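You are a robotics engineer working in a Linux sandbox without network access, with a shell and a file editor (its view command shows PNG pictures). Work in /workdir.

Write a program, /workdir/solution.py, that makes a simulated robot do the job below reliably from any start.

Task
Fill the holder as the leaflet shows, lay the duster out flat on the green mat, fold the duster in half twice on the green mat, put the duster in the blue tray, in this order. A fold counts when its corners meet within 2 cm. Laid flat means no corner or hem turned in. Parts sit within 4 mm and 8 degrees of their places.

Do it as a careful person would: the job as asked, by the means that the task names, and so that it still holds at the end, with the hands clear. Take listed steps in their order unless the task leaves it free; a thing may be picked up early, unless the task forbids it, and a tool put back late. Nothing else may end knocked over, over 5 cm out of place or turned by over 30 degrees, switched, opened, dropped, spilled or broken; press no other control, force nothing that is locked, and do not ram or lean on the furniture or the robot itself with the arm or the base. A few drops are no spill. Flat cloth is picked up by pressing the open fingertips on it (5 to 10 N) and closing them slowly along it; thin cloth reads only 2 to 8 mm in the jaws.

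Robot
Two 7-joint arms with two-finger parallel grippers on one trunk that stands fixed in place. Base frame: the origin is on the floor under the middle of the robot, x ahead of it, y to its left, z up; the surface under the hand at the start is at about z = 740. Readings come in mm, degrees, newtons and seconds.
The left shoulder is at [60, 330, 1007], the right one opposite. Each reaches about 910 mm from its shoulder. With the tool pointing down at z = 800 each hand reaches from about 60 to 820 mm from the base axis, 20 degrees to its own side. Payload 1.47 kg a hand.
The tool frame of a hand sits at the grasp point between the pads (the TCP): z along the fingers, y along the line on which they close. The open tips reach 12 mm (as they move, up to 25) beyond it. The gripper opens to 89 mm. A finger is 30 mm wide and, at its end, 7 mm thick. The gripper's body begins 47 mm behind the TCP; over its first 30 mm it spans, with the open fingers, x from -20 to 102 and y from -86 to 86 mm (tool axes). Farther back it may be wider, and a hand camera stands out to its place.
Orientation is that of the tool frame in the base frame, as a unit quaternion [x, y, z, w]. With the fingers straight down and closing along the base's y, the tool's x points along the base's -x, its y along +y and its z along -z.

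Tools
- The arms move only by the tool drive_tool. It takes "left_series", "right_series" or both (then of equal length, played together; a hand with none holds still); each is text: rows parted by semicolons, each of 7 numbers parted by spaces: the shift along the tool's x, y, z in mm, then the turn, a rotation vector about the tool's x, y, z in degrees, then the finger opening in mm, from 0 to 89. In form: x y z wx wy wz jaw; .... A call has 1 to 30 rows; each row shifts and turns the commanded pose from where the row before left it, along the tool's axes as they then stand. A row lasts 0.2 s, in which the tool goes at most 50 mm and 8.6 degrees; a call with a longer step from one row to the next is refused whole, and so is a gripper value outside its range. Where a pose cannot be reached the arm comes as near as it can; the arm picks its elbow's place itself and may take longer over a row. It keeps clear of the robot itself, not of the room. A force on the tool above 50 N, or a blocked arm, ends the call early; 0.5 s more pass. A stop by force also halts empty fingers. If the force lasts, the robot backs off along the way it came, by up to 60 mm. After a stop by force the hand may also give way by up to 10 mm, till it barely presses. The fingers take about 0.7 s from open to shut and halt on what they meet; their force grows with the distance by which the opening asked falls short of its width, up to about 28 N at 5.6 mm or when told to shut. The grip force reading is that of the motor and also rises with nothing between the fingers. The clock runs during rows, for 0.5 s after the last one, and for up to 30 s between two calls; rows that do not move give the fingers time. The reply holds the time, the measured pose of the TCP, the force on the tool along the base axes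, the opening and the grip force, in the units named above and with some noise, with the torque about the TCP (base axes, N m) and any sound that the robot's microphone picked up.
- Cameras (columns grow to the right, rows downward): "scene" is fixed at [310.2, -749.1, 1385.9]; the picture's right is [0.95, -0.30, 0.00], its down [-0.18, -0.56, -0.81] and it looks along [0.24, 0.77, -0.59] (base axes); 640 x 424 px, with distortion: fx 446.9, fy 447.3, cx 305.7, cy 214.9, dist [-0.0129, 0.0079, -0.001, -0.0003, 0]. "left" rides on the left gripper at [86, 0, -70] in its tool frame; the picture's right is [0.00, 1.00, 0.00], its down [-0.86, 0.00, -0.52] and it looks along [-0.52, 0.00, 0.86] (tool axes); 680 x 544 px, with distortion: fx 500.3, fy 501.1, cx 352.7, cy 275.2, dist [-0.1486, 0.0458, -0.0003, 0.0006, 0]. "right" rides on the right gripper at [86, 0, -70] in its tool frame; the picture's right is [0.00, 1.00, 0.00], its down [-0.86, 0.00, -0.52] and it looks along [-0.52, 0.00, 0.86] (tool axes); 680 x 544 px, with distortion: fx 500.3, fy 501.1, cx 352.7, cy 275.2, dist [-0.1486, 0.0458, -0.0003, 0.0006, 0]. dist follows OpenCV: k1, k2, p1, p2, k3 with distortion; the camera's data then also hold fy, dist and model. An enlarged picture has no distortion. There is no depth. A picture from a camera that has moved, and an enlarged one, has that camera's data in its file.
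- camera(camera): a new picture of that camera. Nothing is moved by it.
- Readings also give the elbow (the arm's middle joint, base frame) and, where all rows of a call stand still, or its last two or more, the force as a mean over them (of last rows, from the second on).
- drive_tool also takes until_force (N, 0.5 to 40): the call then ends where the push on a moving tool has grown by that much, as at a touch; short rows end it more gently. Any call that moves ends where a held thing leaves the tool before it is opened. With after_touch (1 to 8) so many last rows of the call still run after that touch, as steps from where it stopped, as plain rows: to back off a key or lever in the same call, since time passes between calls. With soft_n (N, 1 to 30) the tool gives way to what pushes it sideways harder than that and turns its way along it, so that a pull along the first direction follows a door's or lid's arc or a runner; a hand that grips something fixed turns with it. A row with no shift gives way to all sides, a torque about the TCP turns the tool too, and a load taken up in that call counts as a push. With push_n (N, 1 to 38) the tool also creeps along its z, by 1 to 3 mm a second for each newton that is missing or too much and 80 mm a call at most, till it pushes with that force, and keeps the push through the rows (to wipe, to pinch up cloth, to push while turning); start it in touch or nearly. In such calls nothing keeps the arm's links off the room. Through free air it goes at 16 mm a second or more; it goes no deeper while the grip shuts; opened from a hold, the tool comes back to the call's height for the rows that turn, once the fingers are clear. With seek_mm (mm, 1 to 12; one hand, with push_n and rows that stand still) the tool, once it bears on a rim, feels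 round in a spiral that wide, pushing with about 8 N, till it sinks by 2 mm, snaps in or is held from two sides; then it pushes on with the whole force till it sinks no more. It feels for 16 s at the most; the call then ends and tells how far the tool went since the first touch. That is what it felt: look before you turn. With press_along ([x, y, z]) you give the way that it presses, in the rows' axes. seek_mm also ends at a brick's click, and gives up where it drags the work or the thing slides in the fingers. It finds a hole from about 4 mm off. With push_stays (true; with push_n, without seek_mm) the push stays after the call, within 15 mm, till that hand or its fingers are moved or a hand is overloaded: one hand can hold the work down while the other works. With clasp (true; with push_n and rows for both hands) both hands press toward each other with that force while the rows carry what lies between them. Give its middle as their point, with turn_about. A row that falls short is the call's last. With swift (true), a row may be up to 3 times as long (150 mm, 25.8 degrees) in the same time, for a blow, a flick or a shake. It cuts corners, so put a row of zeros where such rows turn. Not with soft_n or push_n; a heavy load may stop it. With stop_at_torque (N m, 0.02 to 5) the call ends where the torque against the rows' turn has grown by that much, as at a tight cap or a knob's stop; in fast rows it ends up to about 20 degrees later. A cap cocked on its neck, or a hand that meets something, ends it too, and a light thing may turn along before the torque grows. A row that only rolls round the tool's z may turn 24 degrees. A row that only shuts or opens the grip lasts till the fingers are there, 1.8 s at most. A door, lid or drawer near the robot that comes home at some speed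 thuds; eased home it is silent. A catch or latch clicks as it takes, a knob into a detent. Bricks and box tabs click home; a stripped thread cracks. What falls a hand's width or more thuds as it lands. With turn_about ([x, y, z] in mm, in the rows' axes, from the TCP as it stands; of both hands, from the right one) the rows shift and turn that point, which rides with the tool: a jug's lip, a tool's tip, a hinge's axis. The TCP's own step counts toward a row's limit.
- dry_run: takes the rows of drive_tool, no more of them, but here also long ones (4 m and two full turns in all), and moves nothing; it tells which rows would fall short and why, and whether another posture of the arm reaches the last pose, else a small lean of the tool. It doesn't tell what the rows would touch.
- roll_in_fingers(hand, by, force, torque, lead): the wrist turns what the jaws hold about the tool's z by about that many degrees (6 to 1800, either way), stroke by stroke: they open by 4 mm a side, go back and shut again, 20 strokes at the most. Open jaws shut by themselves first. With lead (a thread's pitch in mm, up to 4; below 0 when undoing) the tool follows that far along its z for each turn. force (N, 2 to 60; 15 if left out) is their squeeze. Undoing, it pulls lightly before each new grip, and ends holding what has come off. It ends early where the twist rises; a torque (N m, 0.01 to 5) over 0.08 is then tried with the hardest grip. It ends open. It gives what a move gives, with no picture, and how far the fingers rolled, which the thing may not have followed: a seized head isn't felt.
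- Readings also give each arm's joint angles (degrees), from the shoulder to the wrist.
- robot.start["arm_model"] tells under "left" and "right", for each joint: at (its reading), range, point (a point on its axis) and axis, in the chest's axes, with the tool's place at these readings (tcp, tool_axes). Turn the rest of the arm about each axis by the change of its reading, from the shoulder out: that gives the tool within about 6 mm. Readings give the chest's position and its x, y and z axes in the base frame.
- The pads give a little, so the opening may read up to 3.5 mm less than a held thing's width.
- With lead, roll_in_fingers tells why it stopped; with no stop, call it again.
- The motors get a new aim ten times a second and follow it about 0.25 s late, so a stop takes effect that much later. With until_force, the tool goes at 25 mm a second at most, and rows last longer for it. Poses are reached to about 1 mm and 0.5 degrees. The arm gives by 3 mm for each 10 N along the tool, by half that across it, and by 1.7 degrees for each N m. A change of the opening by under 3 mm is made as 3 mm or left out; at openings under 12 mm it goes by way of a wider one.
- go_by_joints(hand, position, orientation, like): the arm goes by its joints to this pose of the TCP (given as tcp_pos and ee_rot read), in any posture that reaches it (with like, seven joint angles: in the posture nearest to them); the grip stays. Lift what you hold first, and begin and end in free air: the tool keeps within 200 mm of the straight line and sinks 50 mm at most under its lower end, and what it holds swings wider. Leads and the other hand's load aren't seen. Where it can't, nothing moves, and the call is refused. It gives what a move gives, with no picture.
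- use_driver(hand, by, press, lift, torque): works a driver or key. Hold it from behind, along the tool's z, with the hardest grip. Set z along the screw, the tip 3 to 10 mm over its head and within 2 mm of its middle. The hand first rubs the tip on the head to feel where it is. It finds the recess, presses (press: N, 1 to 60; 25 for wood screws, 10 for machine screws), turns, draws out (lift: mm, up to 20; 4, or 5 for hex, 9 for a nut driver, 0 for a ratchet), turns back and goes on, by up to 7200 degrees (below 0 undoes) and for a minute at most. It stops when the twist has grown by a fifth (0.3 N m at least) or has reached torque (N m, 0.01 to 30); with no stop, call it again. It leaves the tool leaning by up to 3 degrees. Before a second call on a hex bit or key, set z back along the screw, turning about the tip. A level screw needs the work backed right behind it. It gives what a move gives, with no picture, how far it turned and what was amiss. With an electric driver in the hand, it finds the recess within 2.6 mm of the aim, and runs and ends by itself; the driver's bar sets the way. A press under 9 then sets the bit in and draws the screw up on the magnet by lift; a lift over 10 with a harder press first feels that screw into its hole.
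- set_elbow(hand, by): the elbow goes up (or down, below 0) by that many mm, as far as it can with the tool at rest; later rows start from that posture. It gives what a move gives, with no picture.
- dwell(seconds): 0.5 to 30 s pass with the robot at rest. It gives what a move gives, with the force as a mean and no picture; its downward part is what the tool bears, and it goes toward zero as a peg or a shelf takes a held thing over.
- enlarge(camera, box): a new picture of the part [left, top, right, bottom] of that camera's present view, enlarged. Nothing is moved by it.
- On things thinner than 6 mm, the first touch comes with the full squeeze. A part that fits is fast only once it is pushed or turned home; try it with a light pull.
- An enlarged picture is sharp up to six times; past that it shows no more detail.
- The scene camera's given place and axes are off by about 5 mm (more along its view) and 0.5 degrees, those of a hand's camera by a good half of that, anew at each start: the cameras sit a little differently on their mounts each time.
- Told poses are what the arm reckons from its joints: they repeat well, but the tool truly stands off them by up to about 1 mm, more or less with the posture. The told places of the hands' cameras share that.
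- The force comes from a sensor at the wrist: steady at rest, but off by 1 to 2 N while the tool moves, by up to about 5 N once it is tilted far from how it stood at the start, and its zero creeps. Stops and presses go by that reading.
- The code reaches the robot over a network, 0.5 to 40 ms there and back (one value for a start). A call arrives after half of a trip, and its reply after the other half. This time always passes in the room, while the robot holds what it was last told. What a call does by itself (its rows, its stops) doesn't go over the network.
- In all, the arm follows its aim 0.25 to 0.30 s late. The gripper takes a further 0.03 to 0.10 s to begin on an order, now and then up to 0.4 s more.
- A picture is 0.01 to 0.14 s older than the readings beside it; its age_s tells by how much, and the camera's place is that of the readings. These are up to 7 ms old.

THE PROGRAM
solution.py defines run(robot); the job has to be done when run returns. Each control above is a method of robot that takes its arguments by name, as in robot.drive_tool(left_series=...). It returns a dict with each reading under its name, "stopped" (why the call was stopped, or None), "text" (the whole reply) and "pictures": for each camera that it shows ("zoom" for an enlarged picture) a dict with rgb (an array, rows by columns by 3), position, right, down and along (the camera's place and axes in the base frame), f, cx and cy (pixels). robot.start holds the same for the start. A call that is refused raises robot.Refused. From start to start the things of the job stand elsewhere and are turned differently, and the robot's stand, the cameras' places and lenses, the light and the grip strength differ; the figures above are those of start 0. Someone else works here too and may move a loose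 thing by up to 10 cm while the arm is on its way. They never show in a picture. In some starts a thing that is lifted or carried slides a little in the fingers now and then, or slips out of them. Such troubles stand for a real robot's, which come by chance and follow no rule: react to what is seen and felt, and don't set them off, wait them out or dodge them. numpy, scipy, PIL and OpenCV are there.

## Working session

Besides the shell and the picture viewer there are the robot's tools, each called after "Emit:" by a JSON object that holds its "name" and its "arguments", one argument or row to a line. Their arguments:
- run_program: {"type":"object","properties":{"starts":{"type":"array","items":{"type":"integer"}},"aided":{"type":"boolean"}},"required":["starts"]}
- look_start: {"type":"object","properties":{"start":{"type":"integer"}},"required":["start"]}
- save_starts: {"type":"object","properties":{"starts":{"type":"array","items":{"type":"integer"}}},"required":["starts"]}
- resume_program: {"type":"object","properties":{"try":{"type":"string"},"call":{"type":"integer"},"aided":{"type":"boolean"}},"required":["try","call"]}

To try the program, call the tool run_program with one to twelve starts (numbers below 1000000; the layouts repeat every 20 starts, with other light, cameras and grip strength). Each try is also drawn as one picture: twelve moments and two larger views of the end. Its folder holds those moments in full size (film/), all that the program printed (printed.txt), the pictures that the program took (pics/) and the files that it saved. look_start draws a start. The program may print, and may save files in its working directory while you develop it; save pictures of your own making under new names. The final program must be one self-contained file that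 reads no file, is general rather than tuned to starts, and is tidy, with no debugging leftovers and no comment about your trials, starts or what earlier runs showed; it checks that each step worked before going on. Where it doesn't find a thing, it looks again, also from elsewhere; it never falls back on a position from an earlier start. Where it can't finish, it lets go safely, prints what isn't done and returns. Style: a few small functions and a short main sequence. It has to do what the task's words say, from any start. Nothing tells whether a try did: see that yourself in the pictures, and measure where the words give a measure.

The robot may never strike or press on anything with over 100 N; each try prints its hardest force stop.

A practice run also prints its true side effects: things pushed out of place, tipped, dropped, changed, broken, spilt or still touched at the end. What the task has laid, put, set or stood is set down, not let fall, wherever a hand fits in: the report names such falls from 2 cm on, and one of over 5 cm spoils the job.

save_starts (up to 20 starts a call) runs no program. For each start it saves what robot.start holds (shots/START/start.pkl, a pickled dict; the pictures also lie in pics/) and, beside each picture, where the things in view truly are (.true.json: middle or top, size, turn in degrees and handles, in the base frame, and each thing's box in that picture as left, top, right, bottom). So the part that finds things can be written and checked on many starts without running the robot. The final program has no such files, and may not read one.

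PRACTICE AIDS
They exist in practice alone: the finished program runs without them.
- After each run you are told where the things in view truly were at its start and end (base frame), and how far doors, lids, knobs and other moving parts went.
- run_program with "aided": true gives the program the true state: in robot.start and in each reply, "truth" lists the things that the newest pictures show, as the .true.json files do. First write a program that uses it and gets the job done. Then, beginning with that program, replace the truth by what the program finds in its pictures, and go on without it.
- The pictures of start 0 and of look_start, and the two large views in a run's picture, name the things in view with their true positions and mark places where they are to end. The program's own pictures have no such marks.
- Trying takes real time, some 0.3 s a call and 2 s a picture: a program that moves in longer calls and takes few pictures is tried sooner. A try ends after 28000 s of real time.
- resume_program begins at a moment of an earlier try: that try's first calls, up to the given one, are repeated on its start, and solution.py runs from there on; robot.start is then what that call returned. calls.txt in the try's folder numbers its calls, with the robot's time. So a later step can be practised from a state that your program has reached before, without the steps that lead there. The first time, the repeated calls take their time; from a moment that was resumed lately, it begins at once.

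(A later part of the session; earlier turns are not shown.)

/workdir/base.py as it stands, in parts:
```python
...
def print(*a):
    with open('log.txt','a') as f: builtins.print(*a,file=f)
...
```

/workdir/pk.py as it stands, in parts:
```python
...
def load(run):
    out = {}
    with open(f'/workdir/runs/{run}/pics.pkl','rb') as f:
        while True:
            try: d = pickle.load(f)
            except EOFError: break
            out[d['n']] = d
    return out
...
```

```bash
cd /workdir && cat src/5_cloth.py src/dev.py src/x.py; cat sub.py pk.py ov.py sm.sh build.sh
```

```text
# ---------------------------------------------------------------- seeing the duster

DUSTER = 265
CLOTH_Z = 746.0
Corner = namedtuple("Corner", "tip inward angle sides")
Cloth = namedtuple("Cloth", "outline centre area corners whole")


def outline_corners(outline):
    """The pointed places of a closed outline that runs anticlockwise in steps of 1 mm."""
    before, after = np.roll(outline, 22, axis=0) - outline, np.roll(outline, -22, axis=0) - outline
    angles = (bearing(before) - bearing(after)) % 360
    corners = []
    for k in np.flatnonzero((angles < 128) & (angles == ndimage.minimum_filter1d(angles, 41, mode="wrap"))):
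        sides = []
        for way in (1, -1):
            run = outline[(k + way * np.arange(4, 400)) % len(outline)] - outline[k]
            straight = [n for n in range(20, len(run), 6) if np.abs(np.cross(run[:n], unit(run[n]))[:, 2]).max() < 2 + n / 30]
            sides.append(run[max(straight, default=15)])
        corners.append(Corner(outline[k], bearing(after[k]) + angles[k] / 2, angles[k], np.array(sides)))
    return corners


def see_cloth(picture, table, z=CLOTH_Z):
    """The duster's outline on the table as one picture shows it, or None."""
    points = grid(picture.on_level(picture.eye + picture.axes[2], z), 380, 1)
    pixels = picture.pixels(points)
    shown = picture.clear.copy()
    holder = [corners_of(table.holder._replace(size=np.add(HOLDER_SIZE, 6))) - depth * UP for depth in (0, 28)]
    solids = [np.vstack(holder)] + [np.vstack([table.hole(part) + ring(UP, 12) * (part.radius + 6) + level * UP
                                               for level in (0, part.height - 12)]) for part in PARTS]
    for solid in solids:
        cv2.fillConvexPoly(shown, cv2.convexHull(picture.pixels(solid).astype(np.int32)), 0)
    mask = ndimage.binary_opening(sample(picture.colours["yellow"] * shown, pixels) > 0.5, iterations=1)
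    contours, _ = cv2.findContours(mask.T.astype(np.uint8), cv2.RETR_EXTERNAL, cv2.CHAIN_APPROX_NONE)
    contour = max(contours, key=cv2.contourArea, default=None)
    if contour is None or cv2.contourArea(contour) < 2500:
        return None
    cells = contour[::1 if cv2.contourArea(contour, True) > 0 else -1, 0]
    hidden = ndimage.binary_dilation(sample(picture.clear, pixels) < 0.5, iterations=3)[tuple(cells.T)]
    rim = ndimage.gaussian_filter1d(points[tuple(cells.T)], 1.2, axis=0, mode="wrap")
    along = np.r_[0, np.cumsum(length(np.diff(rim, axis=0)))]
    outline = np.stack([np.interp(np.arange(along[-1]), along, column) for column in rim.T], axis=1)
    corners = [corner for corner in outline_corners(outline) if length(rim[hidden] - corner.tip).min(initial=99) > 12]
    moments = cv2.moments(contour)
    centre = points[0, 0] + [moments["m10"] / moments["m00"], moments["m01"] / moments["m00"], 0]
    return Cloth(outline, centre, moments["m00"], corners, hidden.sum() < 10)


def look_at_cloth(arms, table):
    """Look down on the whole duster, from as many places as it takes."""
    aims = [table.mat.centre + [x, y, 0] for x, y in ((0, 0), (0, 280), (0, -280), (-120, 0), (150, 150))]
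    aim, cloth = table.duster, None
    for height in (470, 560, 560, 560, 560, 560, 560):
        hand = "left" if aim[1] > 0 else "right"
        arms.travel_alone(hand, view_pose(hand, at_height(aim, TABLE_Z + height) - [0.19 * height, 0, 0]),
                          jaw=OPEN, settle=1)
        cloth = see_cloth(arms.look(hand), table)
        aim = cloth.centre if cloth else aims[0]
        aims = aims[1:] + aims[:1]
        if cloth and (cloth.whole or height > 500 and length(aim - table.duster) < 15):
            table.duster = aim
            return cloth
        table.duster = aim
    raise Unfinished("the duster was not found")


# ---------------------------------------------------------------- handling the duster

PINCH = 36
LEANS = [(lean, 0) for lean in (0, -12, 12, -24, 24, -36, 36)]
TILTS = sorted(product((0, -20, 20, -40, 40), repeat=2), key=lambda tilt: np.hypot(*tilt))


def fingertips(pose):
    return pose[:3] + tool_axes(pose)[:, 2] * tip_reach(0)


def easy_pose(hand, place, yaw, obstacles, tilts=TILTS):
    """The cost and the pose of the most upright way to bring the fingertips to a place."""
    best = (np.inf, None)
    for tilt in tilts:
        pose = pose_with([0, 0, tip_reach(0)], place, yaw, *tilt)
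        cost = 0.4 * np.hypot(*tilt) + strain(hand, pose)
        if cost < best[0]:
            best = min(best, (cost + crowding(pose, PINCH, obstacles), pose), key=lambda option: option[0])
    return best


def hand_points(pose):
    return pose[:3] + np.vstack([box_points(box, 45) for box in gripper_boxes(PINCH)[8:]]) @ tool_axes(pose).T


def jostle(left, right):
    """A cost for hands that come near each other."""
    return 4 * max(0, 45 - clearance(left, PINCH, hand_points(right)))


def turn_cost(hand, poses):
    """A cost for a hand that would have to turn the long way round between poses."""
    yaws = [easy_yaw(hand, pose) + wrap(pose[3] - easy_yaw(hand, pose)) for pose in poses]
    return 200 * (np.abs(np.diff(yaws)) > 180).sum()


def pinch(arms, poses, inwards, above=35, jaw=PINCH, force=6):
    """Press the open fingertips on the cloth and close them inward; tell whether every hand holds some."""
    hands = list(poses)
    overs = {hand: shifted(poses[hand], above * UP) if hand in poses else arms.rest_pose(hand) for hand in SIDE}
    arms.travel(overs, 900, jaw=jaw)
    arms.move({hand: shifted(pose, -12 * UP) for hand, pose in poses.items()}, speed=25, until_force=3)
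    arms.drive({hand: [[0] * 6 + [jaw]] * 5 for hand in hands}, push_n=force)
    rows = {}
    for hand in hands:
        across = heading(inwards[hand]) @ tool_axes(poses[hand])[:, 1]
        rows[hand] = [[0, across * jaw / 18, 0, 0, 0, 0, width] for width in np.linspace(jaw, 0, 9)[1:]] + [[0] * 7]
    arms.drive(rows, push_n=force)
    arms.shift(hands, 15 * UP, speed=60, jaw=0)
    return holds_cloth(arms, hands)


def holds_cloth(arms, hands):
    return all(arms.opening(hand) > 0.6 for hand in hands)


def release(arms, hands, onward=0 * UP, jaw=24):
    arms.grip(hands, jaw, steps=2)
    arms.move({hand: [shifted(arms.pose(hand), onward + lift * UP) for lift in (8, 70)] for hand in hands}, speed=80)


def laying_place(table):
    """The middle of the free square, as much on the mat as can be, where the duster is to lie."""
    edge = box_points(((-DUSTER / 2, DUSTER / 2),) * 2 + ((0, 0),), 15)
    shifts = grid(np.zeros(3), 90, 5).reshape(-1, 3)
    places = table.mat.centre + shifts
    holder, tray = (outside(flat, places[:, None] + edge).min(axis=1) for flat in (table.holder, table.tray))
    off_mat = np.maximum(np.abs(shifts) - (MAT_SIZE[0] - DUSTER) / 2, 0)
    cost = (0.2 * length(shifts) + off_mat.sum(axis=1) + 4 * np.maximum(off_mat[:, 0] - 12, 0)
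            + 0.5 * np.maximum(55 - holder, 0) + 6 * np.maximum(14 - holder, 0) + 4 * np.maximum(16 - tray, 0))
    return at_height(places[np.argmin(cost)], CLOTH_Z)


def drag_out(arms, table, corner):
    """Lift the duster by one corner and trail it across the mat."""
    obstacles, place = table.obstacles(), laying_place(table)
    plans = []
    for (hand, side), flip, turn in product(SIDE.items(), (0, 180), (0, -30, 30)):
        cost, grasp = easy_pose(hand, corner.tip + 18 * heading(corner.inward), corner.inward + flip + turn, obstacles, LEANS)
        plans.append((cost + abs(turn) / 3 - 10 * side, hand, grasp))
    _, hand, grasp = min(plans, key=lambda plan: plan[0])
    if pinch(arms, {hand: grasp}, {hand: corner.inward}, 50):
        way = [at_height(table.duster, CLOTH_Z + 390)] + [place + [-20, y, z] for y, z in ((-130, 390), (-110, 350), (170, 25), (215, 10))]
        path = [easy_pose(hand, point, 180, obstacles)[1] for point in way]
        arms.move({hand: path[:2]}, speed=170, settle=3)
        arms.move({hand: path[2:]}, speed=130)
    release(arms, [hand])


def plan_spread(table, corners):
    """The cost, the grasps, their inward bearings and the later yaws of the best way to take two corners."""
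    obstacles, place = table.obstacles(), laying_place(table)
    plans = []
    for pair in permutations(corners):
        apart = pair[0].tip - pair[1].tip
        if apart[1] < -0.2 * length(apart):
            continue
        options = []
        for (hand, side), corner in zip(SIDE.items(), pair):
            options.append([])
            line = bearing(-side * apart)
            point = corner.tip + 8 * heading(corner.inward) + 9 * heading(line)
            for flip, turn in product((0, 180), (0, -25, 25, -50, 50)):
                taking, grasp = easy_pose(hand, point, line + flip + turn, obstacles, LEANS)
                putting, end = easy_pose(hand, place + np.array([1, side, 0]) * (DUSTER / 2 - 16), flip + turn - side * 90, obstacles)
                options[-1].append((taking + putting + abs(turn) / 2 + turn_cost(hand, [grasp, end]), grasp, end))
        for left, right in product(*(sorted(option, key=lambda entry: entry[0])[:4] for option in options)):
            cost = left[0] + right[0] + jostle(left[1], right[1]) + jostle(left[2], right[2])
            plans.append((cost, *(dict(zip(SIDE, both)) for both in ((left[1], right[1]), [corner.inward for corner in pair], (left[2][3], right[2][3])))))
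    return min(plans, key=lambda plan: plan[0])


def span(arms):
    return length(fingertips(arms.pose("left")) - fingertips(arms.pose("right")))


def part_hands(arms, by, **options):
    return arms.move({hand: shifted(arms.pose(hand), [0, side * by / 2, 0]) for hand, side in SIDE.items()}, **options)


def spread(arms, table, grasps, inwards, yaws):
    """Lift the duster by two places on its hem, pull it taut and trail it onto the mat."""
    obstacles, place = table.obstacles(), laying_place(table)

    def paths(way, width):
        return {hand: [easy_pose(hand, place + [x, side * width / 2, z], yaws[hand], obstacles)[1] for x, z in way]
                for hand, side in SIDE.items()}

    if not pinch(arms, grasps, inwards):
        return release(arms, SIDE)
    arms.look('left'), arms.look('right')
    arms.shift(SIDE, 130 * UP, speed=130)
    arms.move(paths([(-DUSTER / 2 - 50, DUSTER + 20)], span(arms) - 12), speed=130, settle=2)
    part_hands(arms, 1.45 * DUSTER - span(arms), speed=9, until_force=2)
    log('TAUT', span(arms), arms.opening('left'), arms.opening('right'))
    part_hands(arms, -4)
    snap(arms, arms.pose('left')[:3] - [0, 120, 150])
    arms.move(paths([(-DUSTER / 2 - 35, DUSTER - 30), (DUSTER / 2 - 60, 25), (DUSTER / 2 - 20, 4)], span(arms)), speed=110)
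    release(arms, SIDE, 20 * heading(0))


def hem_beside(cloth, corner, distance):
    """A point on the straighter hem, at a distance from a corner."""
    way = 1 if length(corner.sides[0]) > length(corner.sides[1]) else -1
    k = np.argmin(length(cloth.outline - corner.tip)) + way * distance
    before, point, after = cloth.outline[np.add(k, [-10, 0, 10]) % len(cloth.outline)]
    return Corner(point, bearing(after - before) + 90, 180, np.zeros((2, 3)))


def sharpness(corner):
    """How much a pointed place looks like one of the duster's own corners, from 0 to 1."""
    return ramp(corner.angle, 125, 95) * 0.9 + 0.1


def pair_choices(cloth):
    """Pairs of places to spread the duster by, each with its promise."""
    for a, b in combinations(cloth.corners, 2):
        apart = length(a.tip - b.tip) / DUSTER
        hem = max((a.sides @ unit(b.tip - a.tip)).max(), (b.sides @ unit(a.tip - b.tip)).max()) / DUSTER
        promise = sharpness(a) * sharpness(b)
        if apart > 1.12:
            a, b = sorted((a, b), key=lambda corner: corner.angle)
            yield 0.45 * promise, (a, hem_beside(cloth, b, 70))
        elif apart > 0.55:
            yield promise * (0.25 + 0.4 * ramp(apart, 0.65, 0.9) + 0.35 * min(hem, 1)) * (1 - 0.6 * ramp(apart, 1.04, 1.1)), (a, b)


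def rectangle_of(cloth):
    centre, size, yaw = cv2.minAreaRect(cloth.outline[:, :2].astype(np.float32))
    return Flat(at_height(centre, CLOTH_Z), yaw, size)


def fold(arms, table, starts, goals, flap=26, short=24, rise=0.75, tip=0, sweep=25, jaw=PINCH):
    """Carry one edge of the duster over to the opposite edge."""
    obstacles = table.obstacles()
    onward = unit(np.mean(list(goals.values()), axis=0) - np.mean(list(starts.values()), axis=0))
    grasps = {}
    for hand in starts:
        point = starts[hand] + onward * (flap - jaw / 2)
        yaw = bearing(starts[other(hand)] - starts[hand]) if len(starts) == 2 else bearing(onward) + 90 * np.sign(onward[1])
        grasps[hand] = easy_pose(hand, point, yaw, obstacles, LEANS)[1]
    if pinch(arms, grasps, dict.fromkeys(starts, bearing(onward)), 20, jaw):
        [arms.look(hand) for hand in starts]
        paths = {}
        for hand in starts:
            start, end = starts[hand] + onward * flap, goals[hand] - onward * short + 8 * UP
            roll = tip * np.sign(onward @ tool_axes(grasps[hand])[:, 1])
            paths[hand] = [pose_with([0, 0, tip_reach(0)], start + t * (end - start) + UP * up * rise * length(end - start) / 2, *grasps[hand][3:5], -t * roll)
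                           for t, up in ((0.15, 0.5), (0.4, 1), (0.6, 1), (0.9, 0.35), (1, 0))]
        arms.move(paths, speed=90)
        [arms.look(hand) for hand in starts]
        true_cloth('held')
    release(arms, list(starts), onward * sweep)



# ================================================================ DEV HOOKS
import pickle, time, builtins, functools
np.set_printoptions(suppress=True, linewidth=250, precision=1)
class Dev:
    t0 = time.time(); truth = {}; n = 0; clock = 0; calls = 0; arms = None
def fmt(v):
    if isinstance(v, Picture): return 'pic%d' % v.n
    if isinstance(v, Part): return v.name
    if isinstance(v, (float, np.floating)): return '%.2f' % v
    if isinstance(v, np.ndarray): return str(np.round(v, 2 if np.abs(v).max(initial=0) <= 1 else 1).tolist()).replace(' ', '') if v.size < 20 else 'arr%s' % (v.shape,)
    if isinstance(v, (tuple, list)): return '(' + ' '.join(fmt(x) for x in v[:8]) + ')'
    if isinstance(v, dict): return '{' + ' '.join(fmt(k) + ':' + fmt(x) for k, x in v.items()) + '}'
    return str(v) if isinstance(v, (str, int, bool, np.bool_, np.integer, type(None))) else '.'
def log(*a):
    with open('log.txt', 'a') as f: builtins.print('%4.0f %5.1f #%d' % (time.time() - Dev.t0, Dev.clock, Dev.calls), *[fmt(x) for x in a], file=f)
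class Spy:
    def __init__(s, r):
        s.r = r; s.start = r.start; s.Refused = r.Refused
        for t in r.start.get('truth', []): Dev.truth[t['name']] = t
    def __getattr__(s, name):
        def call(**kw):
            r = getattr(s.r, name)(**kw); Dev.calls += 1
            Dev.clock = r.get('clock', Dev.clock)
            for t in r.get('truth', []): Dev.truth[t['name']] = t
            if name == 'camera': Dev.shot = r['pictures'][kw['camera']]
            if name == 'drive_tool':
                extra = {k: str(v)[:110] for k, v in r.items() if k not in ('stopped', 'text', 'clock', 'truth', 'pictures') and not k.startswith(('stopped', 'left_', 'right_', 'chest', 'left joints', 'right joints'))}
                for h in SIDE:
                    if h + '_series' in kw:
                        y, p, ro = Rotation.from_matrix(Rotation.from_quat(r[h + '_ee_rot']).as_matrix() * [-1, 1, -1]).as_euler('ZYX', degrees=True)
                        log('  mv', h[0], np.array([*r[h + '_tcp_pos'], y, -p, ro]), 'F', np.array(r[h + '_force']), 'w', r[h + '_opening'], 'q', np.round(r[h + '_joint angles']).astype(int), *[k for k in kw if 'series' not in k])
                st = r['stopped'] or ''
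                if 'as much as was asked' in st: log('  mv touch')
                elif st: log('  STOP', st[:200])
                if extra: log('  NOTE', *[k[:5] + v[v.find(': '):][:70] for k, v in extra.items()])
            return r
        return call
_look = Arms.look
def look(self, hand):
    p = _look(self, hand); Dev.n += 1; p.n = Dev.n
    shot = dict(Dev.shot); shot['rgb'] = cv2.imencode('.jpg', shot['rgb'][:, :, ::-1], [cv2.IMWRITE_JPEG_QUALITY, 97, cv2.IMWRITE_JPEG_SAMPLING_FACTOR, cv2.IMWRITE_JPEG_SAMPLING_FACTOR_444])[1]
    with open('pics.pkl', 'ab') as f: pickle.dump(dict(n=p.n, hand=hand, shot=shot, white=self.white[hand], pose=self.pose(hand), jaw=self.opening(hand), truth=dict(Dev.truth), clock=Dev.clock), f)
    return p
Arms.look = look
def trace(*names):
    for name in names:
        owner, _, attr = name.rpartition('.')
        f = getattr(globals()[owner], attr) if owner else globals().get(name)
        if f is None: continue
        def g(*a, _f=f, _n=attr, **k):
            r = _f(*a, **k); log(_n, *[x for x in a if not isinstance(x, (Arms, Table))], '->', r); return r
        if owner: setattr(globals()[owner], attr, g)
        else: globals()[name] = g
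def snap(arms, centre, half=200):
    if not hasattr(Dev, 'sc'): Dev.sc = arms.robot.start.get('pictures', {}).get('scene') or arms.robot.camera(camera='scene')['pictures']['scene']
    c = Dev.sc
    q = np.array([c['right'], c['down'], c['along']]) @ (np.array(centre) - c['position'])
    u, v, k = c['cx'] + c['f'] * q[0] / q[2], c['cy'] + c['f'] * q[1] / q[2], half * c['f'] / q[2]
    try: arms.robot.enlarge(camera='scene', box=[int(max(0, u - 1.5 * k)), int(max(0, v - k)), int(min(640, u + 1.5 * k)), int(min(424, v + k))])
    except arms.robot.Refused: pass
def true_cloth(tag=''):
    d = Dev.truth.get('duster')
    if not d: return
    c = np.array(d['own_corners'])
    log('TRUE', tag, c.astype(int), 'open', d['lies_open'], 'top', d['top_z'], 'sides', length(c - np.roll(c, -1, 0)).round().astype(int))
    return c
trace('fit_flat', 'take', 'see_held', 'see_hole', 'insert', 'seat', 'turn_up', 'check_holder', 'Table.see_holder', 'Table.see_part', 'pinch', 'plan_spread')
def show(cloth, tag):
    own = true_cloth(tag)
    idx = [int(np.argmin(length(own[:, :2] - c.tip[:2]))) if length(own[:, :2] - c.tip[:2]).min() < 18 else None for c in cloth.corners]
    log('CLOTH', cloth.area / DUSTER ** 2, np.array(rectangle_of(cloth).size), [(c.tip[:2], int(c.angle), i) for c, i in zip(cloth.corners, idx)])
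    return own
def run(robot):
    arms = Arms(Spy(robot)); table = Table()
    try:
        fill_holder(arms, table)
        log('HOLDER DONE')
        table.duster = table.heap.mean(axis=0); table.heap = np.zeros((0, 3))
        rng = np.random.default_rng(int(table.duster[1] * 100))
        for it in range(8):
            cloth = look_at_cloth(arms, table)
            own = show(cloth, it)
            if length(own - np.roll(own, 1, 0)).min() > 245 and Dev.truth['duster']['lies_open'] > 0.9:
                c = corners_of(rectangle_of(cloth)); m = c.mean(0)
                fl, fr, nl, nr = [c[np.argmax((c - m) @ d)] for d in ([1, 1, 0], [1, -1, 0], [-1, 1, 0], [-1, -1, 0])]
                v = unit(fr - fl) * 15
                kw = dict(tip=[0, 30][rng.integers(2)], sweep=[0, 25][rng.integers(2)])
                log('ACT fold', kw); fold(arms, table, dict(left=fl + v, right=fr - v), dict(left=nl + v, right=nr - v), **kw)
                cloth = look_at_cloth(arms, table); own = show(cloth, 'f1')
                c = corners_of(rectangle_of(cloth)); m = c.mean(0)
                fl, fr, nl, nr = [c[np.argmax((c - m) @ d)] for d in ([1, 1, 0], [1, -1, 0], [-1, 1, 0], [-1, -1, 0])]
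                log('ACT fold2'); fold(arms, table, dict(left=(fl + nl) / 2), dict(left=(fr + nr) / 2 + 6 * UP), flap=34, short=30, jaw=46, **kw)
                show(look_at_cloth(arms, table), 'f2')
                break
            choices = sorted(pair_choices(cloth), key=lambda c: -c[0] * rng.uniform(0.85, 1))
            for promise, pair in choices[:4]:
                plan = plan_spread(table, pair)
                if plan[0] < 170 and promise > 0.12:
                    log('ACT spread', promise, pair[0].tip[:2], pair[1].tip[:2]); spread(arms, table, *plan[1:]); break
            else:
                log('ACT drag'); drag_out(arms, table, min(cloth.corners, key=lambda c: c.angle - 0.3 * length(c.tip - cloth.centre)))
        else:
            show(look_at_cloth(arms, table), 'end')
    except Exception:
        import traceback; log(traceback.format_exc())
    log('DONE')
import re
class F:
    def __init__(s, p): s.p = '/workdir/src/' + p; s.s = open(s.p).read()
    def sub(s, name, new):
        m = re.search(r'^(def|class) %s[(:].*?(?=^\S|\Z)' % name, s.s, re.S | re.M); assert m, name
        s.s = s.s[:m.start()] + (new.strip('\n') + '\n\n\n' if new.strip() else '') + s.s[m.end():]; s.save()
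    def rep(s, a, b):
        assert s.s.count(a) == 1, (s.s.count(a), a); s.s = s.s.replace(a, b); s.save()
    def save(s): open(s.p, 'w').write(s.s)
import pickle, cv2, numpy as np, sys
def load(run):
    out = {}
    with open(f'/workdir/runs/{run}/pics.pkl','rb') as f:
        while True:
            try: d = pickle.load(f)
            except EOFError: break
            out[d['n']] = d
    return out
def rgb(d): return cv2.imdecode(d['shot']['rgb'], 1)[:, :, ::-1].copy()
def pic(d):
    import solution as S
    shot = dict(d['shot']); shot['rgb'] = rgb(d)
    p = S.Picture(shot, d['white'], d['pose'], d['jaw']); p.n = d['n']; p.raw = shot['rgb']; p.truth = d['truth']; p.pose = d['pose']; p.jaw = d['jaw']
    return p
def sheet(ims, cols, width, out):
    ims = [cv2.resize(i, (width, int(width * i.shape[0] / i.shape[1])), interpolation=cv2.INTER_AREA) for i in ims]
    h = max(i.shape[0] for i in ims)
    ims = [np.pad(i, ((0, h - i.shape[0]), (0, 0), (0, 0))) for i in ims]
    while len(ims) % cols: ims.append(np.zeros_like(ims[0]))
    cv2.imwrite(out, np.vstack([np.hstack(ims[k:k + cols]) for k in range(0, len(ims), cols)])[:, :, ::-1])
if __name__ == '__main__':
    cols, width = int(sys.argv[1]), int(sys.argv[2]); ims = []
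    for a in sys.argv[3:]:
        if 'start' in a: D = load(a); tag = a; continue
        lo, _, hi = a.partition('-')
        for n in range(int(lo), int(hi or lo) + 1):
            if n not in D: continue
            im = rgb(D[n]); cv2.putText(im, f'{tag[9:]} p{n}', (5, 30), 0, 1, (255, 0, 0), 2); ims.append(im)
    sheet(ims, cols, width, '/workdir/v/a.jpg')
import pk, cv2, sys, numpy as np, solution as S, glob
def top(p, half=230, z=746, c=None):
    own = np.array(p.truth['duster']['own_corners']); c = np.array([*p.truth['duster']['centre'][:2], z]) if c is None else c
    px = p.pixels(S.grid(c, half, half / 200)[::-1, ::-1]).astype(np.float32)
    im = cv2.remap(p.raw, px[..., 0], px[..., 1], cv2.INTER_LINEAR)
    for i, q in enumerate(own): cv2.putText(im, str(i), (int(200 - (q[1] - c[1]) * 200 / half) - 6, int(200 - (q[0] - c[0]) * 200 / half) + 6), 0, 0.6, (255, 0, 0), 2)
    return im
def views(run):
    D = pk.load(run); t0 = [float(l.split()[1]) for l in open(f'/workdir/runs/{run}/log.txt') if 'HOLDER DONE' in l] or [0]
    return [d for d in D.values() if d['clock'] > t0[0] and d['pose'][2] > 1000]
if __name__ == '__main__':
    ims = []; cols, width, lo = int(sys.argv[1]), int(sys.argv[2]), int(sys.argv[3])
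    for run in sorted(r.split('/')[-1] for a in sys.argv[4:] for r in glob.glob(f'/workdir/runs/{a}*')):
        for d in views(run)[lo:]:
            im = top(pk.pic(d)); cv2.putText(im, f"{run[9:]} p{d['n']}", (5, 25), 0, 0.9, (255, 255, 255), 2); ims.append(im)
    pk.sheet(ims, cols, width, '/workdir/v/a.jpg')
#!/bin/bash
for d in /workdir/runs/$1_start*; do echo; echo == ${d##*start} $(grep "HOLDER DONE" $d/log.txt) pokes $(awk '/HOLDER DONE/ {exit} /press_along/' $d/log.txt | wc -l); awk '/HOLDER DONE/ {s=1; next} s' $d/log.txt | grep -E "ACT|TAUT|TRUE|STOP|NOTE|Error|Unfin|pinch.*False" | sed -E 's/^ *[0-9]* *[0-9.]* #[0-9]* *//; s/pinch.*->/pinch/; s/TRUE ([0-9a-z]*) .*open ([0-9.]*) top ([0-9]*).*/T\1 \2 \3/; s/ACT (spread [0-9.]*) .*/\1/' | cut -c1-100 | tr '\n' '|'; done; echo
#!/bin/bash
cd /workdir; cat src/[1-9]_*.py src/dev.py src/${1:-x}.py > solution.py && python3 -c "import solution" && date
```

```bash
cd /workdir && ./sm.sh 008; python3 -c "
import pk
D=pk.load('008_start57'); d=D[max(D)]
for k,v in d['truth'].items(): print(k, v)
" | cut -c1-900; python3 ov.py 6 260 0 008_start57 008_start58
```

```text
== 42 233 198.7 #129 HOLDER DONE pokes 9
T0 0.23 800|spread 0.49|TAUT 266.60 2.60 2.00|T1 0.39 787|spread 0.50|TAUT 254.26 3.60 2.30|T2 0.52 794|spread 0.84|TAUT 248.53 2.60 2.60|T3 0.57 784|spread 1.00|TAUT 255.70 1.70 5.60|T4 0.96 756|spread 0.68|TAUT 245.12 2.60 2.30|T5 0.93 756|ACT fold {tip:30 sweep:25}|Theld 0.49 765|Tf1 0.50 771|ACT fold2|NOTE left : the arm is stretched; short by 8.0 mm and 1.0 degrees)|Theld 0.27 841|NOTE left : the arm is stretched; short by 14.0 mm and 0.0 degrees)|NOTE left : the arm is stretched; short by 23.0 mm and 0.0 degrees)|Tf2 0.29 787|
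== 44 147 124.4 #76 HOLDER DONE pokes 1
T0 0.23 794|spread 0.41|TAUT 162.19 8.10 2.90|T1 0.60 778|spread 0.68|TAUT 237.27 2.30 2.30|T2 0.94 764|spread 0.70|TAUT 243.50 2.90 2.30|T3 0.90 764|spread 0.64|TAUT 242.90 2.30 2.30|T4 0.95 759|ACT fold {tip:30 sweep:0}|Theld 0.50 771|NOTE left : joint 1, 5 at its end (1 is at the shoulder); short by 24.0 mm and 1|Tf1 0.50 759|ACT fold2|NOTE left : joint 1, 5 at its end (1 is at the shoulder); short by 2.0 mm and 5.|NOTE left : joint 1, 5 at its end (1 is at the shoulder); short by 4.0 mm and 3.|pinch False|NOTE left : joint 1, 5 at its end (1 is at the shoulder); short by 15.0 mm and 0|NOTE left : joint 1, 5 at its end (1 is at the shoulder); short by 8.0 mm and 3.|NOTE left : joint 1, 5 at its end (1 is at the shoulder); short by 11.0 mm and 3|Tf2 0.50 759|
== 45 164 135.0 #85 HOLDER DONE pokes 4
T0 0.26 786|spread 0.46|TAUT 273.92 4.10 2.40|T1 0.47 771|spread 0.63|TAUT 227.97 3.60 2.40|T2 0.76 773|spread 0.95|TAUT 249.30 2.40 1.50|T3 0.94 762|ACT fold {tip:30 sweep:0}|pinch False|Tf1 0.94 758|ACT fold2|NOTE left : the arm is stretched; short by 4.0 mm and 1.0 degrees)|Theld 0.52 840|NOTE left : the arm is stretched; short by 14.0 mm and 0.0 degrees)|NOTE left : the arm is stretched; short by 33.0 mm and 0.0 degrees)|NOTE left : the arm is stretched; short by 34.0 mm and 0.0 degrees)|Tf2 0.52 790|
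== 56 145 117.6 #75 HOLDER DONE pokes 0
T0 0.23 800|ACT drag|T1 0.31 782|spread 0.43|TAUT 368.01 2.50 3.60|T2 0.49 765|spread 0.45|TAUT 314.64 2.50 2.50|T3 0.47 763|spread 0.45|TAUT 311.17 3.20 2.50|T4 0.47 763|spread 0.45|TAUT 310.20 3.60 3.20|T5 0.44 765|spread 0.67|TAUT 242.77 1.50 3.20|T6 0.89 761|spread 0.93|TAUT 244.03 2.10 2.10|T7 0.96 762|ACT fold {tip:0 sweep:0}|Theld 0.48 765|Tf1 0.49 760|ACT fold2|Theld 0.29 791|Tf2 0.31 783|
== 57 163 135.5 #87 HOLDER DONE pokes 3
T0 0.24 787|spread 0.61|TAUT 315.47 2.80 9.20|T1 0.48 771|spread 0.68|TAUT 238.61 2.80 2.00|T2 0.91 763|spread 0.90|TAUT 227.01 1.20 2.00|T3 0.97 756|ACT fold {tip:30 sweep:0}|Theld 0.48 763|Tf1 0.49 759|ACT fold2|NOTE left : the arm is stretched; short by 17.0 mm and 2.0 degrees)|Theld 0.32 817|NOTE left : the arm is stretched; short by 7.0 mm and 0.0 degrees)|NOTE left : the arm is stretched; short by 35.0 mm and 0.0 degrees)|NOTE left : the arm is stretched; short by 32.0 mm and 0.0 degrees)|Tf2 0.32 778|
== 58 177 148.6 #95 HOLDER DONE pokes 5
T0 0.25 790|spread 0.59|TAUT 359.54 2.80 10.00|T1 0.45 765|spread 0.69|STOP stopped in row 2 (right hand): the held thing left the tool; the commanded pose is now the meas|pinch False|T2 0.46 766|spread 0.72|TAUT 247.33 9.20 1.20|T3 0.97 755|ACT fold {tip:30 sweep:0}|Theld 0.51 763|NOTE right: joint 1, 5 at its end (1 is at the shoulder); short by 13.0 mm and 1|Tf1 0.51 762|ACT fold2|NOTE right: joint 1, 5 at its end (1 is at the shoulder); short by 14.0 mm and 5|NOTE left : joint 1 at its end (1 is at the shoulder); short by 4.0 mm and 0.0 d|Theld 0.46 852|NOTE left : joint 1 at its end (1 is at the shoulder); short by 7.0 mm and 0.0 d|NOTE right: joint 1, 5 at its end (1 is at the shoulder); short by 8.0 mm and 1.|Tf2 0.50 766|
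wooden holder {'name': 'wooden holder', 'centre': [768.0, -71.0, 753.0], 'size': [232.0, 58.0, 27.0], 'yaw': -86.0, 'tilt': 0, 'foot_top_z': [740.0, 767.0]}
spray bottle {'name': 'spray bottle', 'centre': [762.0, 20.0, 806.0], 'size': [34.0, 34.0, 114.0], 'yaw': 138.0, 'tilt': 0, 'foot_top_z': [749.0, 863.0]}
glue stick {'name': 'glue stick', 'centre': [766.0, -24.0, 793.0], 'size': [22.0, 22.0, 88.0], 'yaw': -139.0, 'tilt': 0, 'foot_top_z': [749.0, 837.0]}
grease pot {'name': 'grease pot', 'centre': [769.0, -74.0, 773.0], 'size': [45.0, 45.0, 48.0], 'yaw': 99.0, 'tilt': 0, 'foot_top_z': [749.0, 797.0]}
oil bottle {'name': 'oil bottle', 'centre': [774.0, -126.0, 798.0], 'size': [28.0, 28.0, 98.0], 'yaw': 79.0, 'tilt': 0, 'foot_top_z': [749.0, 847.0]}
nozzle tube {'name': 'nozzle tube', 'centre': [777.0, -169.0, 781.0], 'size': [16.0, 16.0, 64.0], 'yaw': -114.0, 'tilt': 0, 'foot_top_z': [749.0, 813.0]}
duster {'name': 'duster', 'centre': [481.0, -101.0, 749.0], 'corners': [[415.0, -10.0, 755.0], [425.0, -195.0, 743.0], [559.0, -187.0, 744.0], [550.0, -38.0, 750.0]], 'top_z': 778.0, 'own_corners': [[430.0, -169.0, 754.0], [419.0, -43.0, 755.0], [425.0, -195.0, 743.0], [433.0, -186.0, 750.0]], 'lies_open': 0.32}
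green mat {'name': 'green mat', 'top': [547.0, -48.0, 742.0], 'size': [340.0, 340.0], 'yaw': -90.0}
blue tray {'name': 'blue tray', 'centre': [595.0, -349.0, 751.0], 'size': [190.0, 190.0, 22.0], 'yaw': -89.0, 'tilt': 0, 'foot_top_z': [740.0, 762.0]}
leaflet {'name': 'leaflet', 'centre': [964.0, 22.0, 873.0], 'size': [420.0, 193.0, 265.0], 'yaw': -92.0, 'tilt': 0, 'foot_top_z': [740.0, 1005.0]}
```

View /workdir/v/a.jpg

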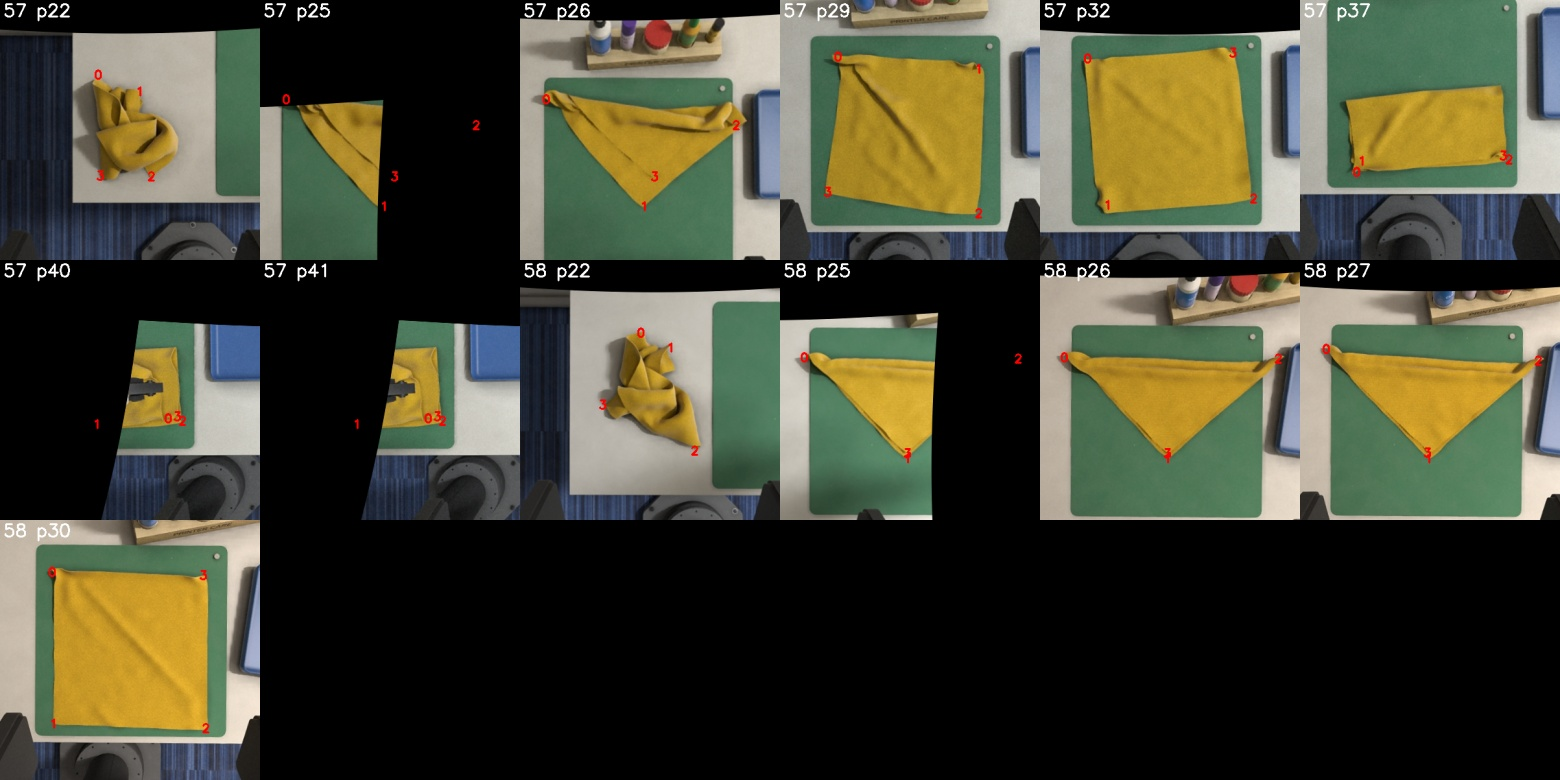

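```bash
cd /workdir && for s in 56 57 58 44; do echo == $s; grep -E "TRUE|ACT fold|pinch" runs/008_start$s/log.txt | tail -9 | cut -c1-210; python3 -c "
import pk; D=pk.load('008_start$s'); print([(n,int(d['clock']),d['jaw']) for n,d in D.items()][-11:])"; done
```

```text
== 56
 742 377.4 #195 TRUE 7 [[669,-176,751],[400,-142,743],[429,127,748],[688,86,762]] open 0.96 top 762.00 sides [271,271,263,263]
 742 377.4 #195 ACT fold {tip:0 sweep:0}
 764 389.4 #200 pinch {left:[694.4,85.8,769.7,-97.6,12.0,0.0] right:[661.0,-163.0,770.3,82.4,0.0,0.0]} {left:172.37 right:172.37} 20 36 -> True
 783 394.3 #205 TRUE held [[417,-144,762],[403,-140,743],[429,125,751],[454,119,764]] open 0.48 top 765.00 sides [24,266,29,266]
 799 402.5 #209 TRUE f1 [[393,-134,747],[403,-141,743],[429,125,751],[442,121,752]] open 0.49 top 760.00 sides [13,267,14,260]
 799 402.5 #209 ACT fold2
 829 413.9 #214 pinch {left:[499.0,112.0,770.5,-187.9,0.0,0.0]} {left:-97.91} 20 46 -> True
 847 417.9 #217 TRUE held [[393,-133,747],[403,-142,743],[377,-2,743],[420,-101,758]] open 0.29 top 791.00 sides [14,142,109,43]
 865 425.4 #221 TRUE f2 [[393,-133,747],[403,-142,743],[375,-4,743],[416,-129,774]] open 0.31 top 783.00 sides [14,141,135,36]
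[(41, 356, 2.1), (42, 356, 2.1), (43, 377, 88.7), (44, 389, 1.5), (45, 389, 2.1), (46, 394, 1.5), (47, 394, 2.1), (48, 402, 88.7), (49, 413, 2.5), (50, 417, 2.5), (51, 425, 88.3)]
== 57
 417 254.8 #144 TRUE 3 [[672,98,749],[412,62,743],[424,-197,743],[682,-160,755]] open 0.97 top 756.00 sides [263,259,261,258]
 417 254.8 #144 ACT fold {tip:30 sweep:0}
 437 267.6 #149 pinch {left:[664.6,89.4,770.3,-84.9,0.0,0.0] right:[686.5,-154.7,770.3,95.1,0.0,0.0]} {left:-174.87 right:-174.87} 20 36 -> True
 459 273.5 #154 TRUE held [[417,78,759],[423,64,743],[425,-197,743],[440,-184,758]] open 0.48 top 763.00 sides [22,261,25,263]
 471 281.2 #158 TRUE f1 [[404,73,757],[423,64,743],[425,-197,743],[433,-187,750]] open 0.49 top 759.00 sides [25,261,15,262]
 471 281.2 #158 ACT fold2
 496 292.0 #163 pinch {left:[471.3,78.0,770.5,-176.2,0.0,0.0]} {left:-86.16} 20 46 -> True
 511 295.7 #166 TRUE held [[424,-144,810],[419,-43,755],[425,-195,743],[433,-186,750]] open 0.32 top 817.00 sides [115,153,14,74]
 520 301.1 #172 TRUE f2 [[430,-169,754],[419,-43,755],[425,-195,743],[433,-186,750]] open 0.32 top 778.00 sides [126,153,14,18]
[(31, 233, 2.0), (32, 254, 88.5), (33, 267, 2.5), (34, 267, 2.5), (35, 273, 2.5), (36, 273, 2.5), (37, 281, 88.8), (38, 292, 2.0), (39, 295, 2.0), (40, 300, 88.5), (41, 301, 88.5)]
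== 58
 387 262.4 #143 TRUE 3 [[618,40,755],[349,38,743],[341,-232,743],[613,-227,744]] open 0.97 top 755.00 sides [269,270,272,267]
 387 262.4 #143 ACT fold {tip:30 sweep:0}
 404 274.2 #148 pinch {left:[618.2,25.1,770.3,-90.3,0.0,0.0] right:[616.9,-220.8,770.3,89.7,0.0,0.0]} {left:179.71 right:179.71} 20 36 -> True
 428 281.1 #153 TRUE held [[362,40,761],[354,40,743],[341,-232,743],[376,-212,758]] open 0.51 top 763.00 sides [20,272,43,252]
 441 286.7 #157 TRUE f1 [[355,39,748],[354,40,743],[340,-232,743],[365,-219,762]] open 0.51 top 762.00 sides [5,272,34,259]
 441 286.7 #157 ACT fold2
 462 301.1 #163 pinch {left:[418.7,44.3,770.5,-182.3,0.0,0.0]} {left:-92.25} 20 46 -> True
 472 303.2 #166 TRUE held [[362,-61,852],[357,40,743],[340,-232,743],[365,-219,762]] open 0.46 top 852.00 sides [149,273,34,182]
 479 307.2 #170 TRUE f2 [[345,12,744],[356,40,743],[340,-232,743],[365,-219,762]] open 0.50 top 766.00 sides [30,272,34,233]
[(28, 237, 8.8), (29, 237, 1.2), (30, 262, 88.4), (31, 274, 2.0), (32, 274, 2.4), (33, 281, 2.0), (34, 281, 2.4), (35, 286, 88.4), (36, 301, 2.0), (37, 303, 2.0), (38, 307, 88.4)]
== 44
 392 248.5 #136 pinch {left:[351.9,183.5,770.3,-96.5,0.0,0.0] right:[324.3,-53.9,770.3,263.5,0.0,0.0]} {left:-49.64 right:40.67} -> True
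 444 267.9 #148 TRUE 4 [[315,189,748],[562,174,759],[570,-81,756],[314,-77,743]] open 0.95 top 759.00 sides [248,255,256,266]
 444 267.9 #148 ACT fold {tip:30 sweep:0}
 465 279.6 #153 pinch {left:[576.2,183.3,770.3,-89.6,0.0,0.0] right:[578.2,-66.6,770.3,90.4,0.0,0.0]} {left:-179.56 right:-179.56} 20 36 -> True
 489 285.9 #158 TRUE held [[315,192,748],[326,176,771],[332,-82,763],[320,-76,743]] open 0.50 top 771.00 sides [30,258,24,268]
 499 290.5 #162 TRUE f1 [[313,192,746],[313,181,752],[326,-83,745],[317,-76,743]] open 0.50 top 759.00 sides [13,264,12,268]
 499 290.5 #162 ACT fold2
 506 297.8 #167 pinch {left:[378.6,189.8,770.5,-178.2,0.0,0.0]} {left:-88.21} 20 46 -> False
 513 303.3 #173 TRUE f2 [[313,192,746],[313,181,752],[326,-83,745],[317,-76,743]] open 0.50 top 759.00 sides [13,264,12,268]
[(32, 236, 88.9), (33, 248, 2.3), (34, 248, 2.3), (35, 267, 88.4), (36, 279, 2.1), (37, 279, 1.6), (38, 285, 2.1), (39, 285, 1.6), (40, 290, 88.9), (41, 302, 88.9), (42, 303, 88.9)]
```

```bash
cd /workdir && python3 pk.py 4 400 008_start56 44-47 49 50 008_start58 31-34 36 37
```

```text
(no output)
```

View /workdir/v/a.jpg

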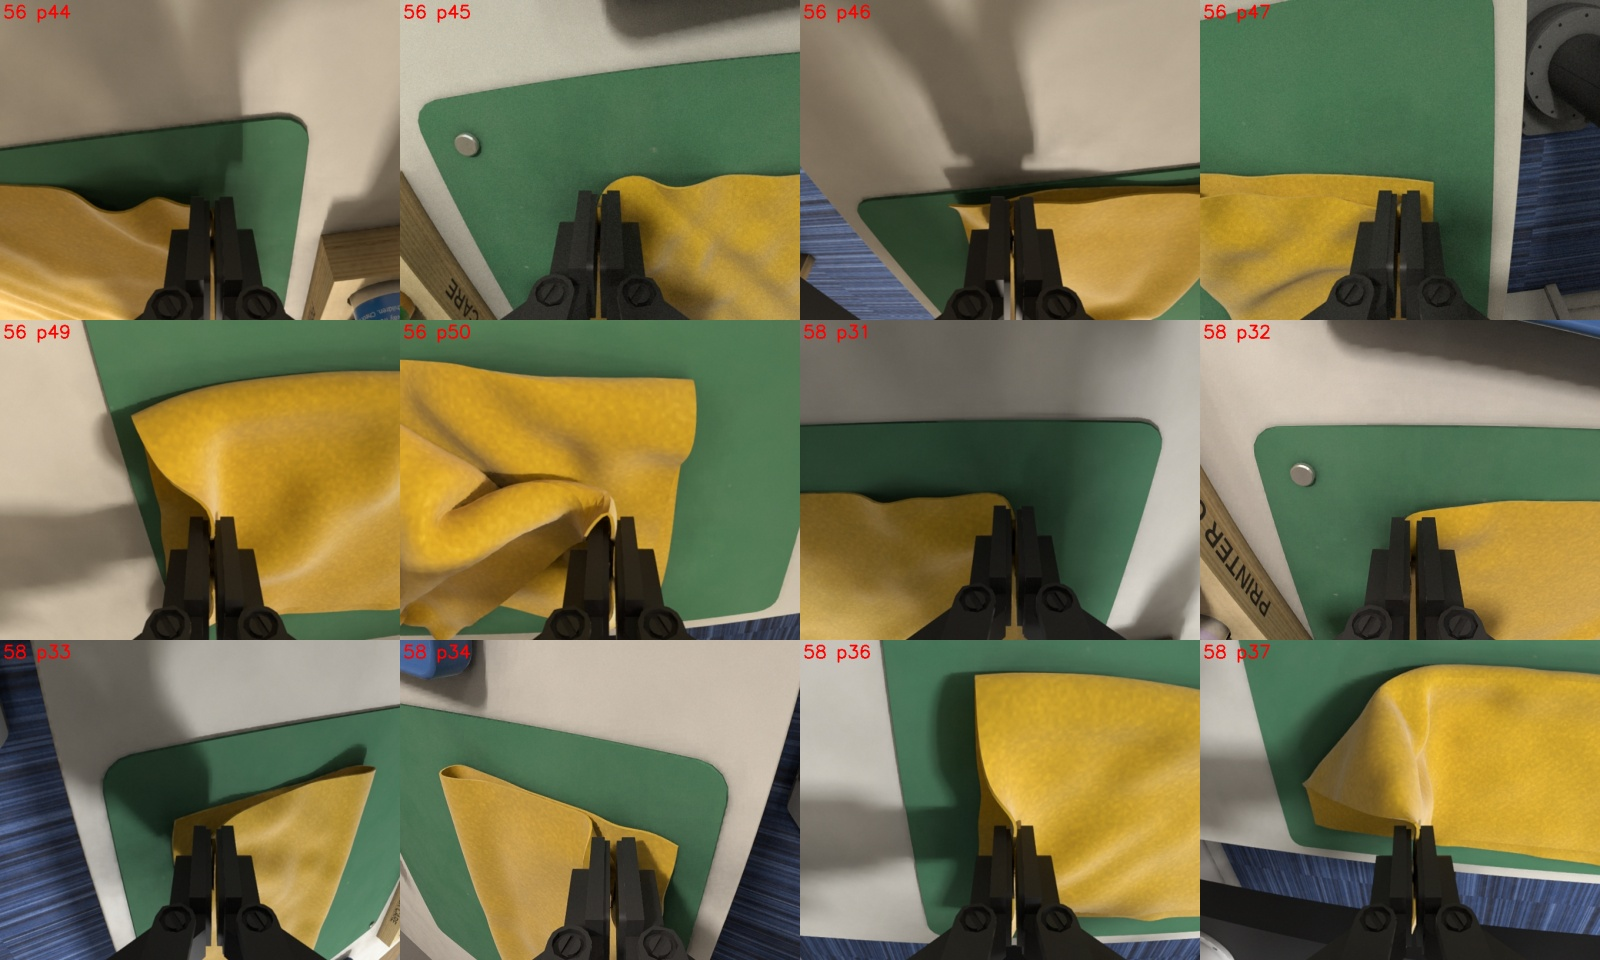

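```bash
cd /workdir && for s in 58 57; do awk '/ACT fold/ {s=1} s' runs/008_start$s/log.txt | grep -E "mv [lr].*(push_n|until)" | cut -c1-130; done; tail -30 runs/008_start58/calls.txt | cut -c1-200 | head -12; ls runs/008_start58
```

```text
 393 269.4 #145   mv l [618.0,24.4,767.9,-90.5,-0.0,0.2] F [-0.1,-0.1,2.0] w 35.20 q [27,46,2,84,-2,50,119] until_force
 393 269.4 #145   mv r [617.6,-220.9,768.1,89.7,-0.1,0.1] F [0.4,0.2,0.6] w 35.60 q [-17,39,32,103,-28,46,119] until_force
 396 270.9 #146   mv l [618.6,24.3,767.5,-90.5,-0.0,0.0] F [-1.8,0.9,6.5] w 36.00 q [27,46,2,83,-2,51,119] push_n
 396 270.9 #146   mv r [618.3,-221.0,767.7,89.8,-0.0,0.2] F [-1.6,-0.5,6.6] w 36.00 q [-17,40,32,103,-28,46,119] push_n
 402 273.2 #147   mv l [603.7,24.2,767.9,-90.5,0.2,0.4] F [1.8,0.0,5.6] w 2.40 q [28,43,2,88,-2,48,120] push_n
 402 273.2 #147   mv r [604.3,-220.4,768.0,89.8,0.2,-0.5] F [2.1,0.2,5.0] w 2.40 q [-18,37,32,107,-28,43,120] push_n
 445 292.4 #159   mv l [389.4,38.0,837.2,-141.1,-0.3,13.3] F [-0.3,-0.3,0.1] w 45.60 q [145,-1,-104,146,3,21,77] until_force
 450 296.3 #160   mv l [415.4,42.2,767.4,-178.2,0.0,1.3] F [-0.4,0.2,1.3] w 45.60 q [163,-31,-125,130,-42,38,70] until_force
 453 297.9 #161   mv l [415.6,41.2,766.3,-178.3,-0.1,1.6] F [-1.3,-0.2,5.8] w 46.40 q [163,-32,-125,130,-42,38,70] push_n
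 460 300.2 #162   mv l [417.2,22.0,769.0,-177.9,-0.1,1.1] F [0.5,1.6,5.0] w 2.00 q [166,-33,-126,126,-42,40,72] push_n
 423 261.8 #146   mv l [664.8,89.1,768.3,-84.7,0.2,-0.0] F [-0.2,0.3,1.2] w 36.00 q [19,49,4,78,-4,53,119] until_force
 423 261.8 #146   mv r [687.3,-154.4,768.6,95.2,0.1,-0.1] F [0.1,-0.1,0.3] w 35.50 q [-8,55,36,77,-34,59,118] until_force
 426 263.4 #147   mv l [665.7,89.0,768.1,-84.7,0.2,-0.0] F [-1.5,0.9,5.6] w 36.50 q [19,49,4,78,-3,53,119] push_n
 426 263.4 #147   mv r [687.6,-154.9,768.1,95.2,0.1,-0.1] F [-1.3,-0.5,6.8] w 36.00 q [-8,55,35,77,-34,58,118] push_n
 433 265.8 #148   mv l [651.1,87.2,768.2,-84.7,0.3,0.6] F [1.4,0.4,5.5] w 2.50 q [20,46,4,84,-4,50,120] push_n
 433 265.8 #148   mv r [673.7,-155.5,768.4,94.9,-0.0,-0.5] F [1.9,0.6,5.6] w 2.80 q [-10,52,36,82,-34,56,119] push_n
 477 286.5 #160   mv l [471.7,78.1,768.0,-176.2,-0.2,0.0] F [0.1,0.5,1.4] w 46.00 q [82,34,-51,123,41,41,7] until_force
 481 288.1 #161   mv l [472.3,76.2,766.6,-176.3,-0.2,0.2] F [-0.4,-0.5,5.6] w 46.50 q [81,34,-50,123,41,41,7] push_n
 492 291.1 #162   mv l [473.8,57.3,768.9,-176.0,-0.2,0.2] F [0.1,0.8,5.7] w 2.00 q [82,35,-50,121,40,42,9] push_n
141 258.2 s drive_tool
142 262.4 s drive_tool
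143 262.4 s camera
144 267.4 s drive_tool
145 269.4 s drive_tool
146 270.9 s drive_tool
147 273.2 s drive_tool
148 274.2 s drive_tool
149 274.2 s camera
150 274.3 s camera
151 281.1 s drive_tool
152 281.1 s camera
calls.txt
film
film.png
log.txt
pics
pics.pkl
printed.txt
solution.py
```

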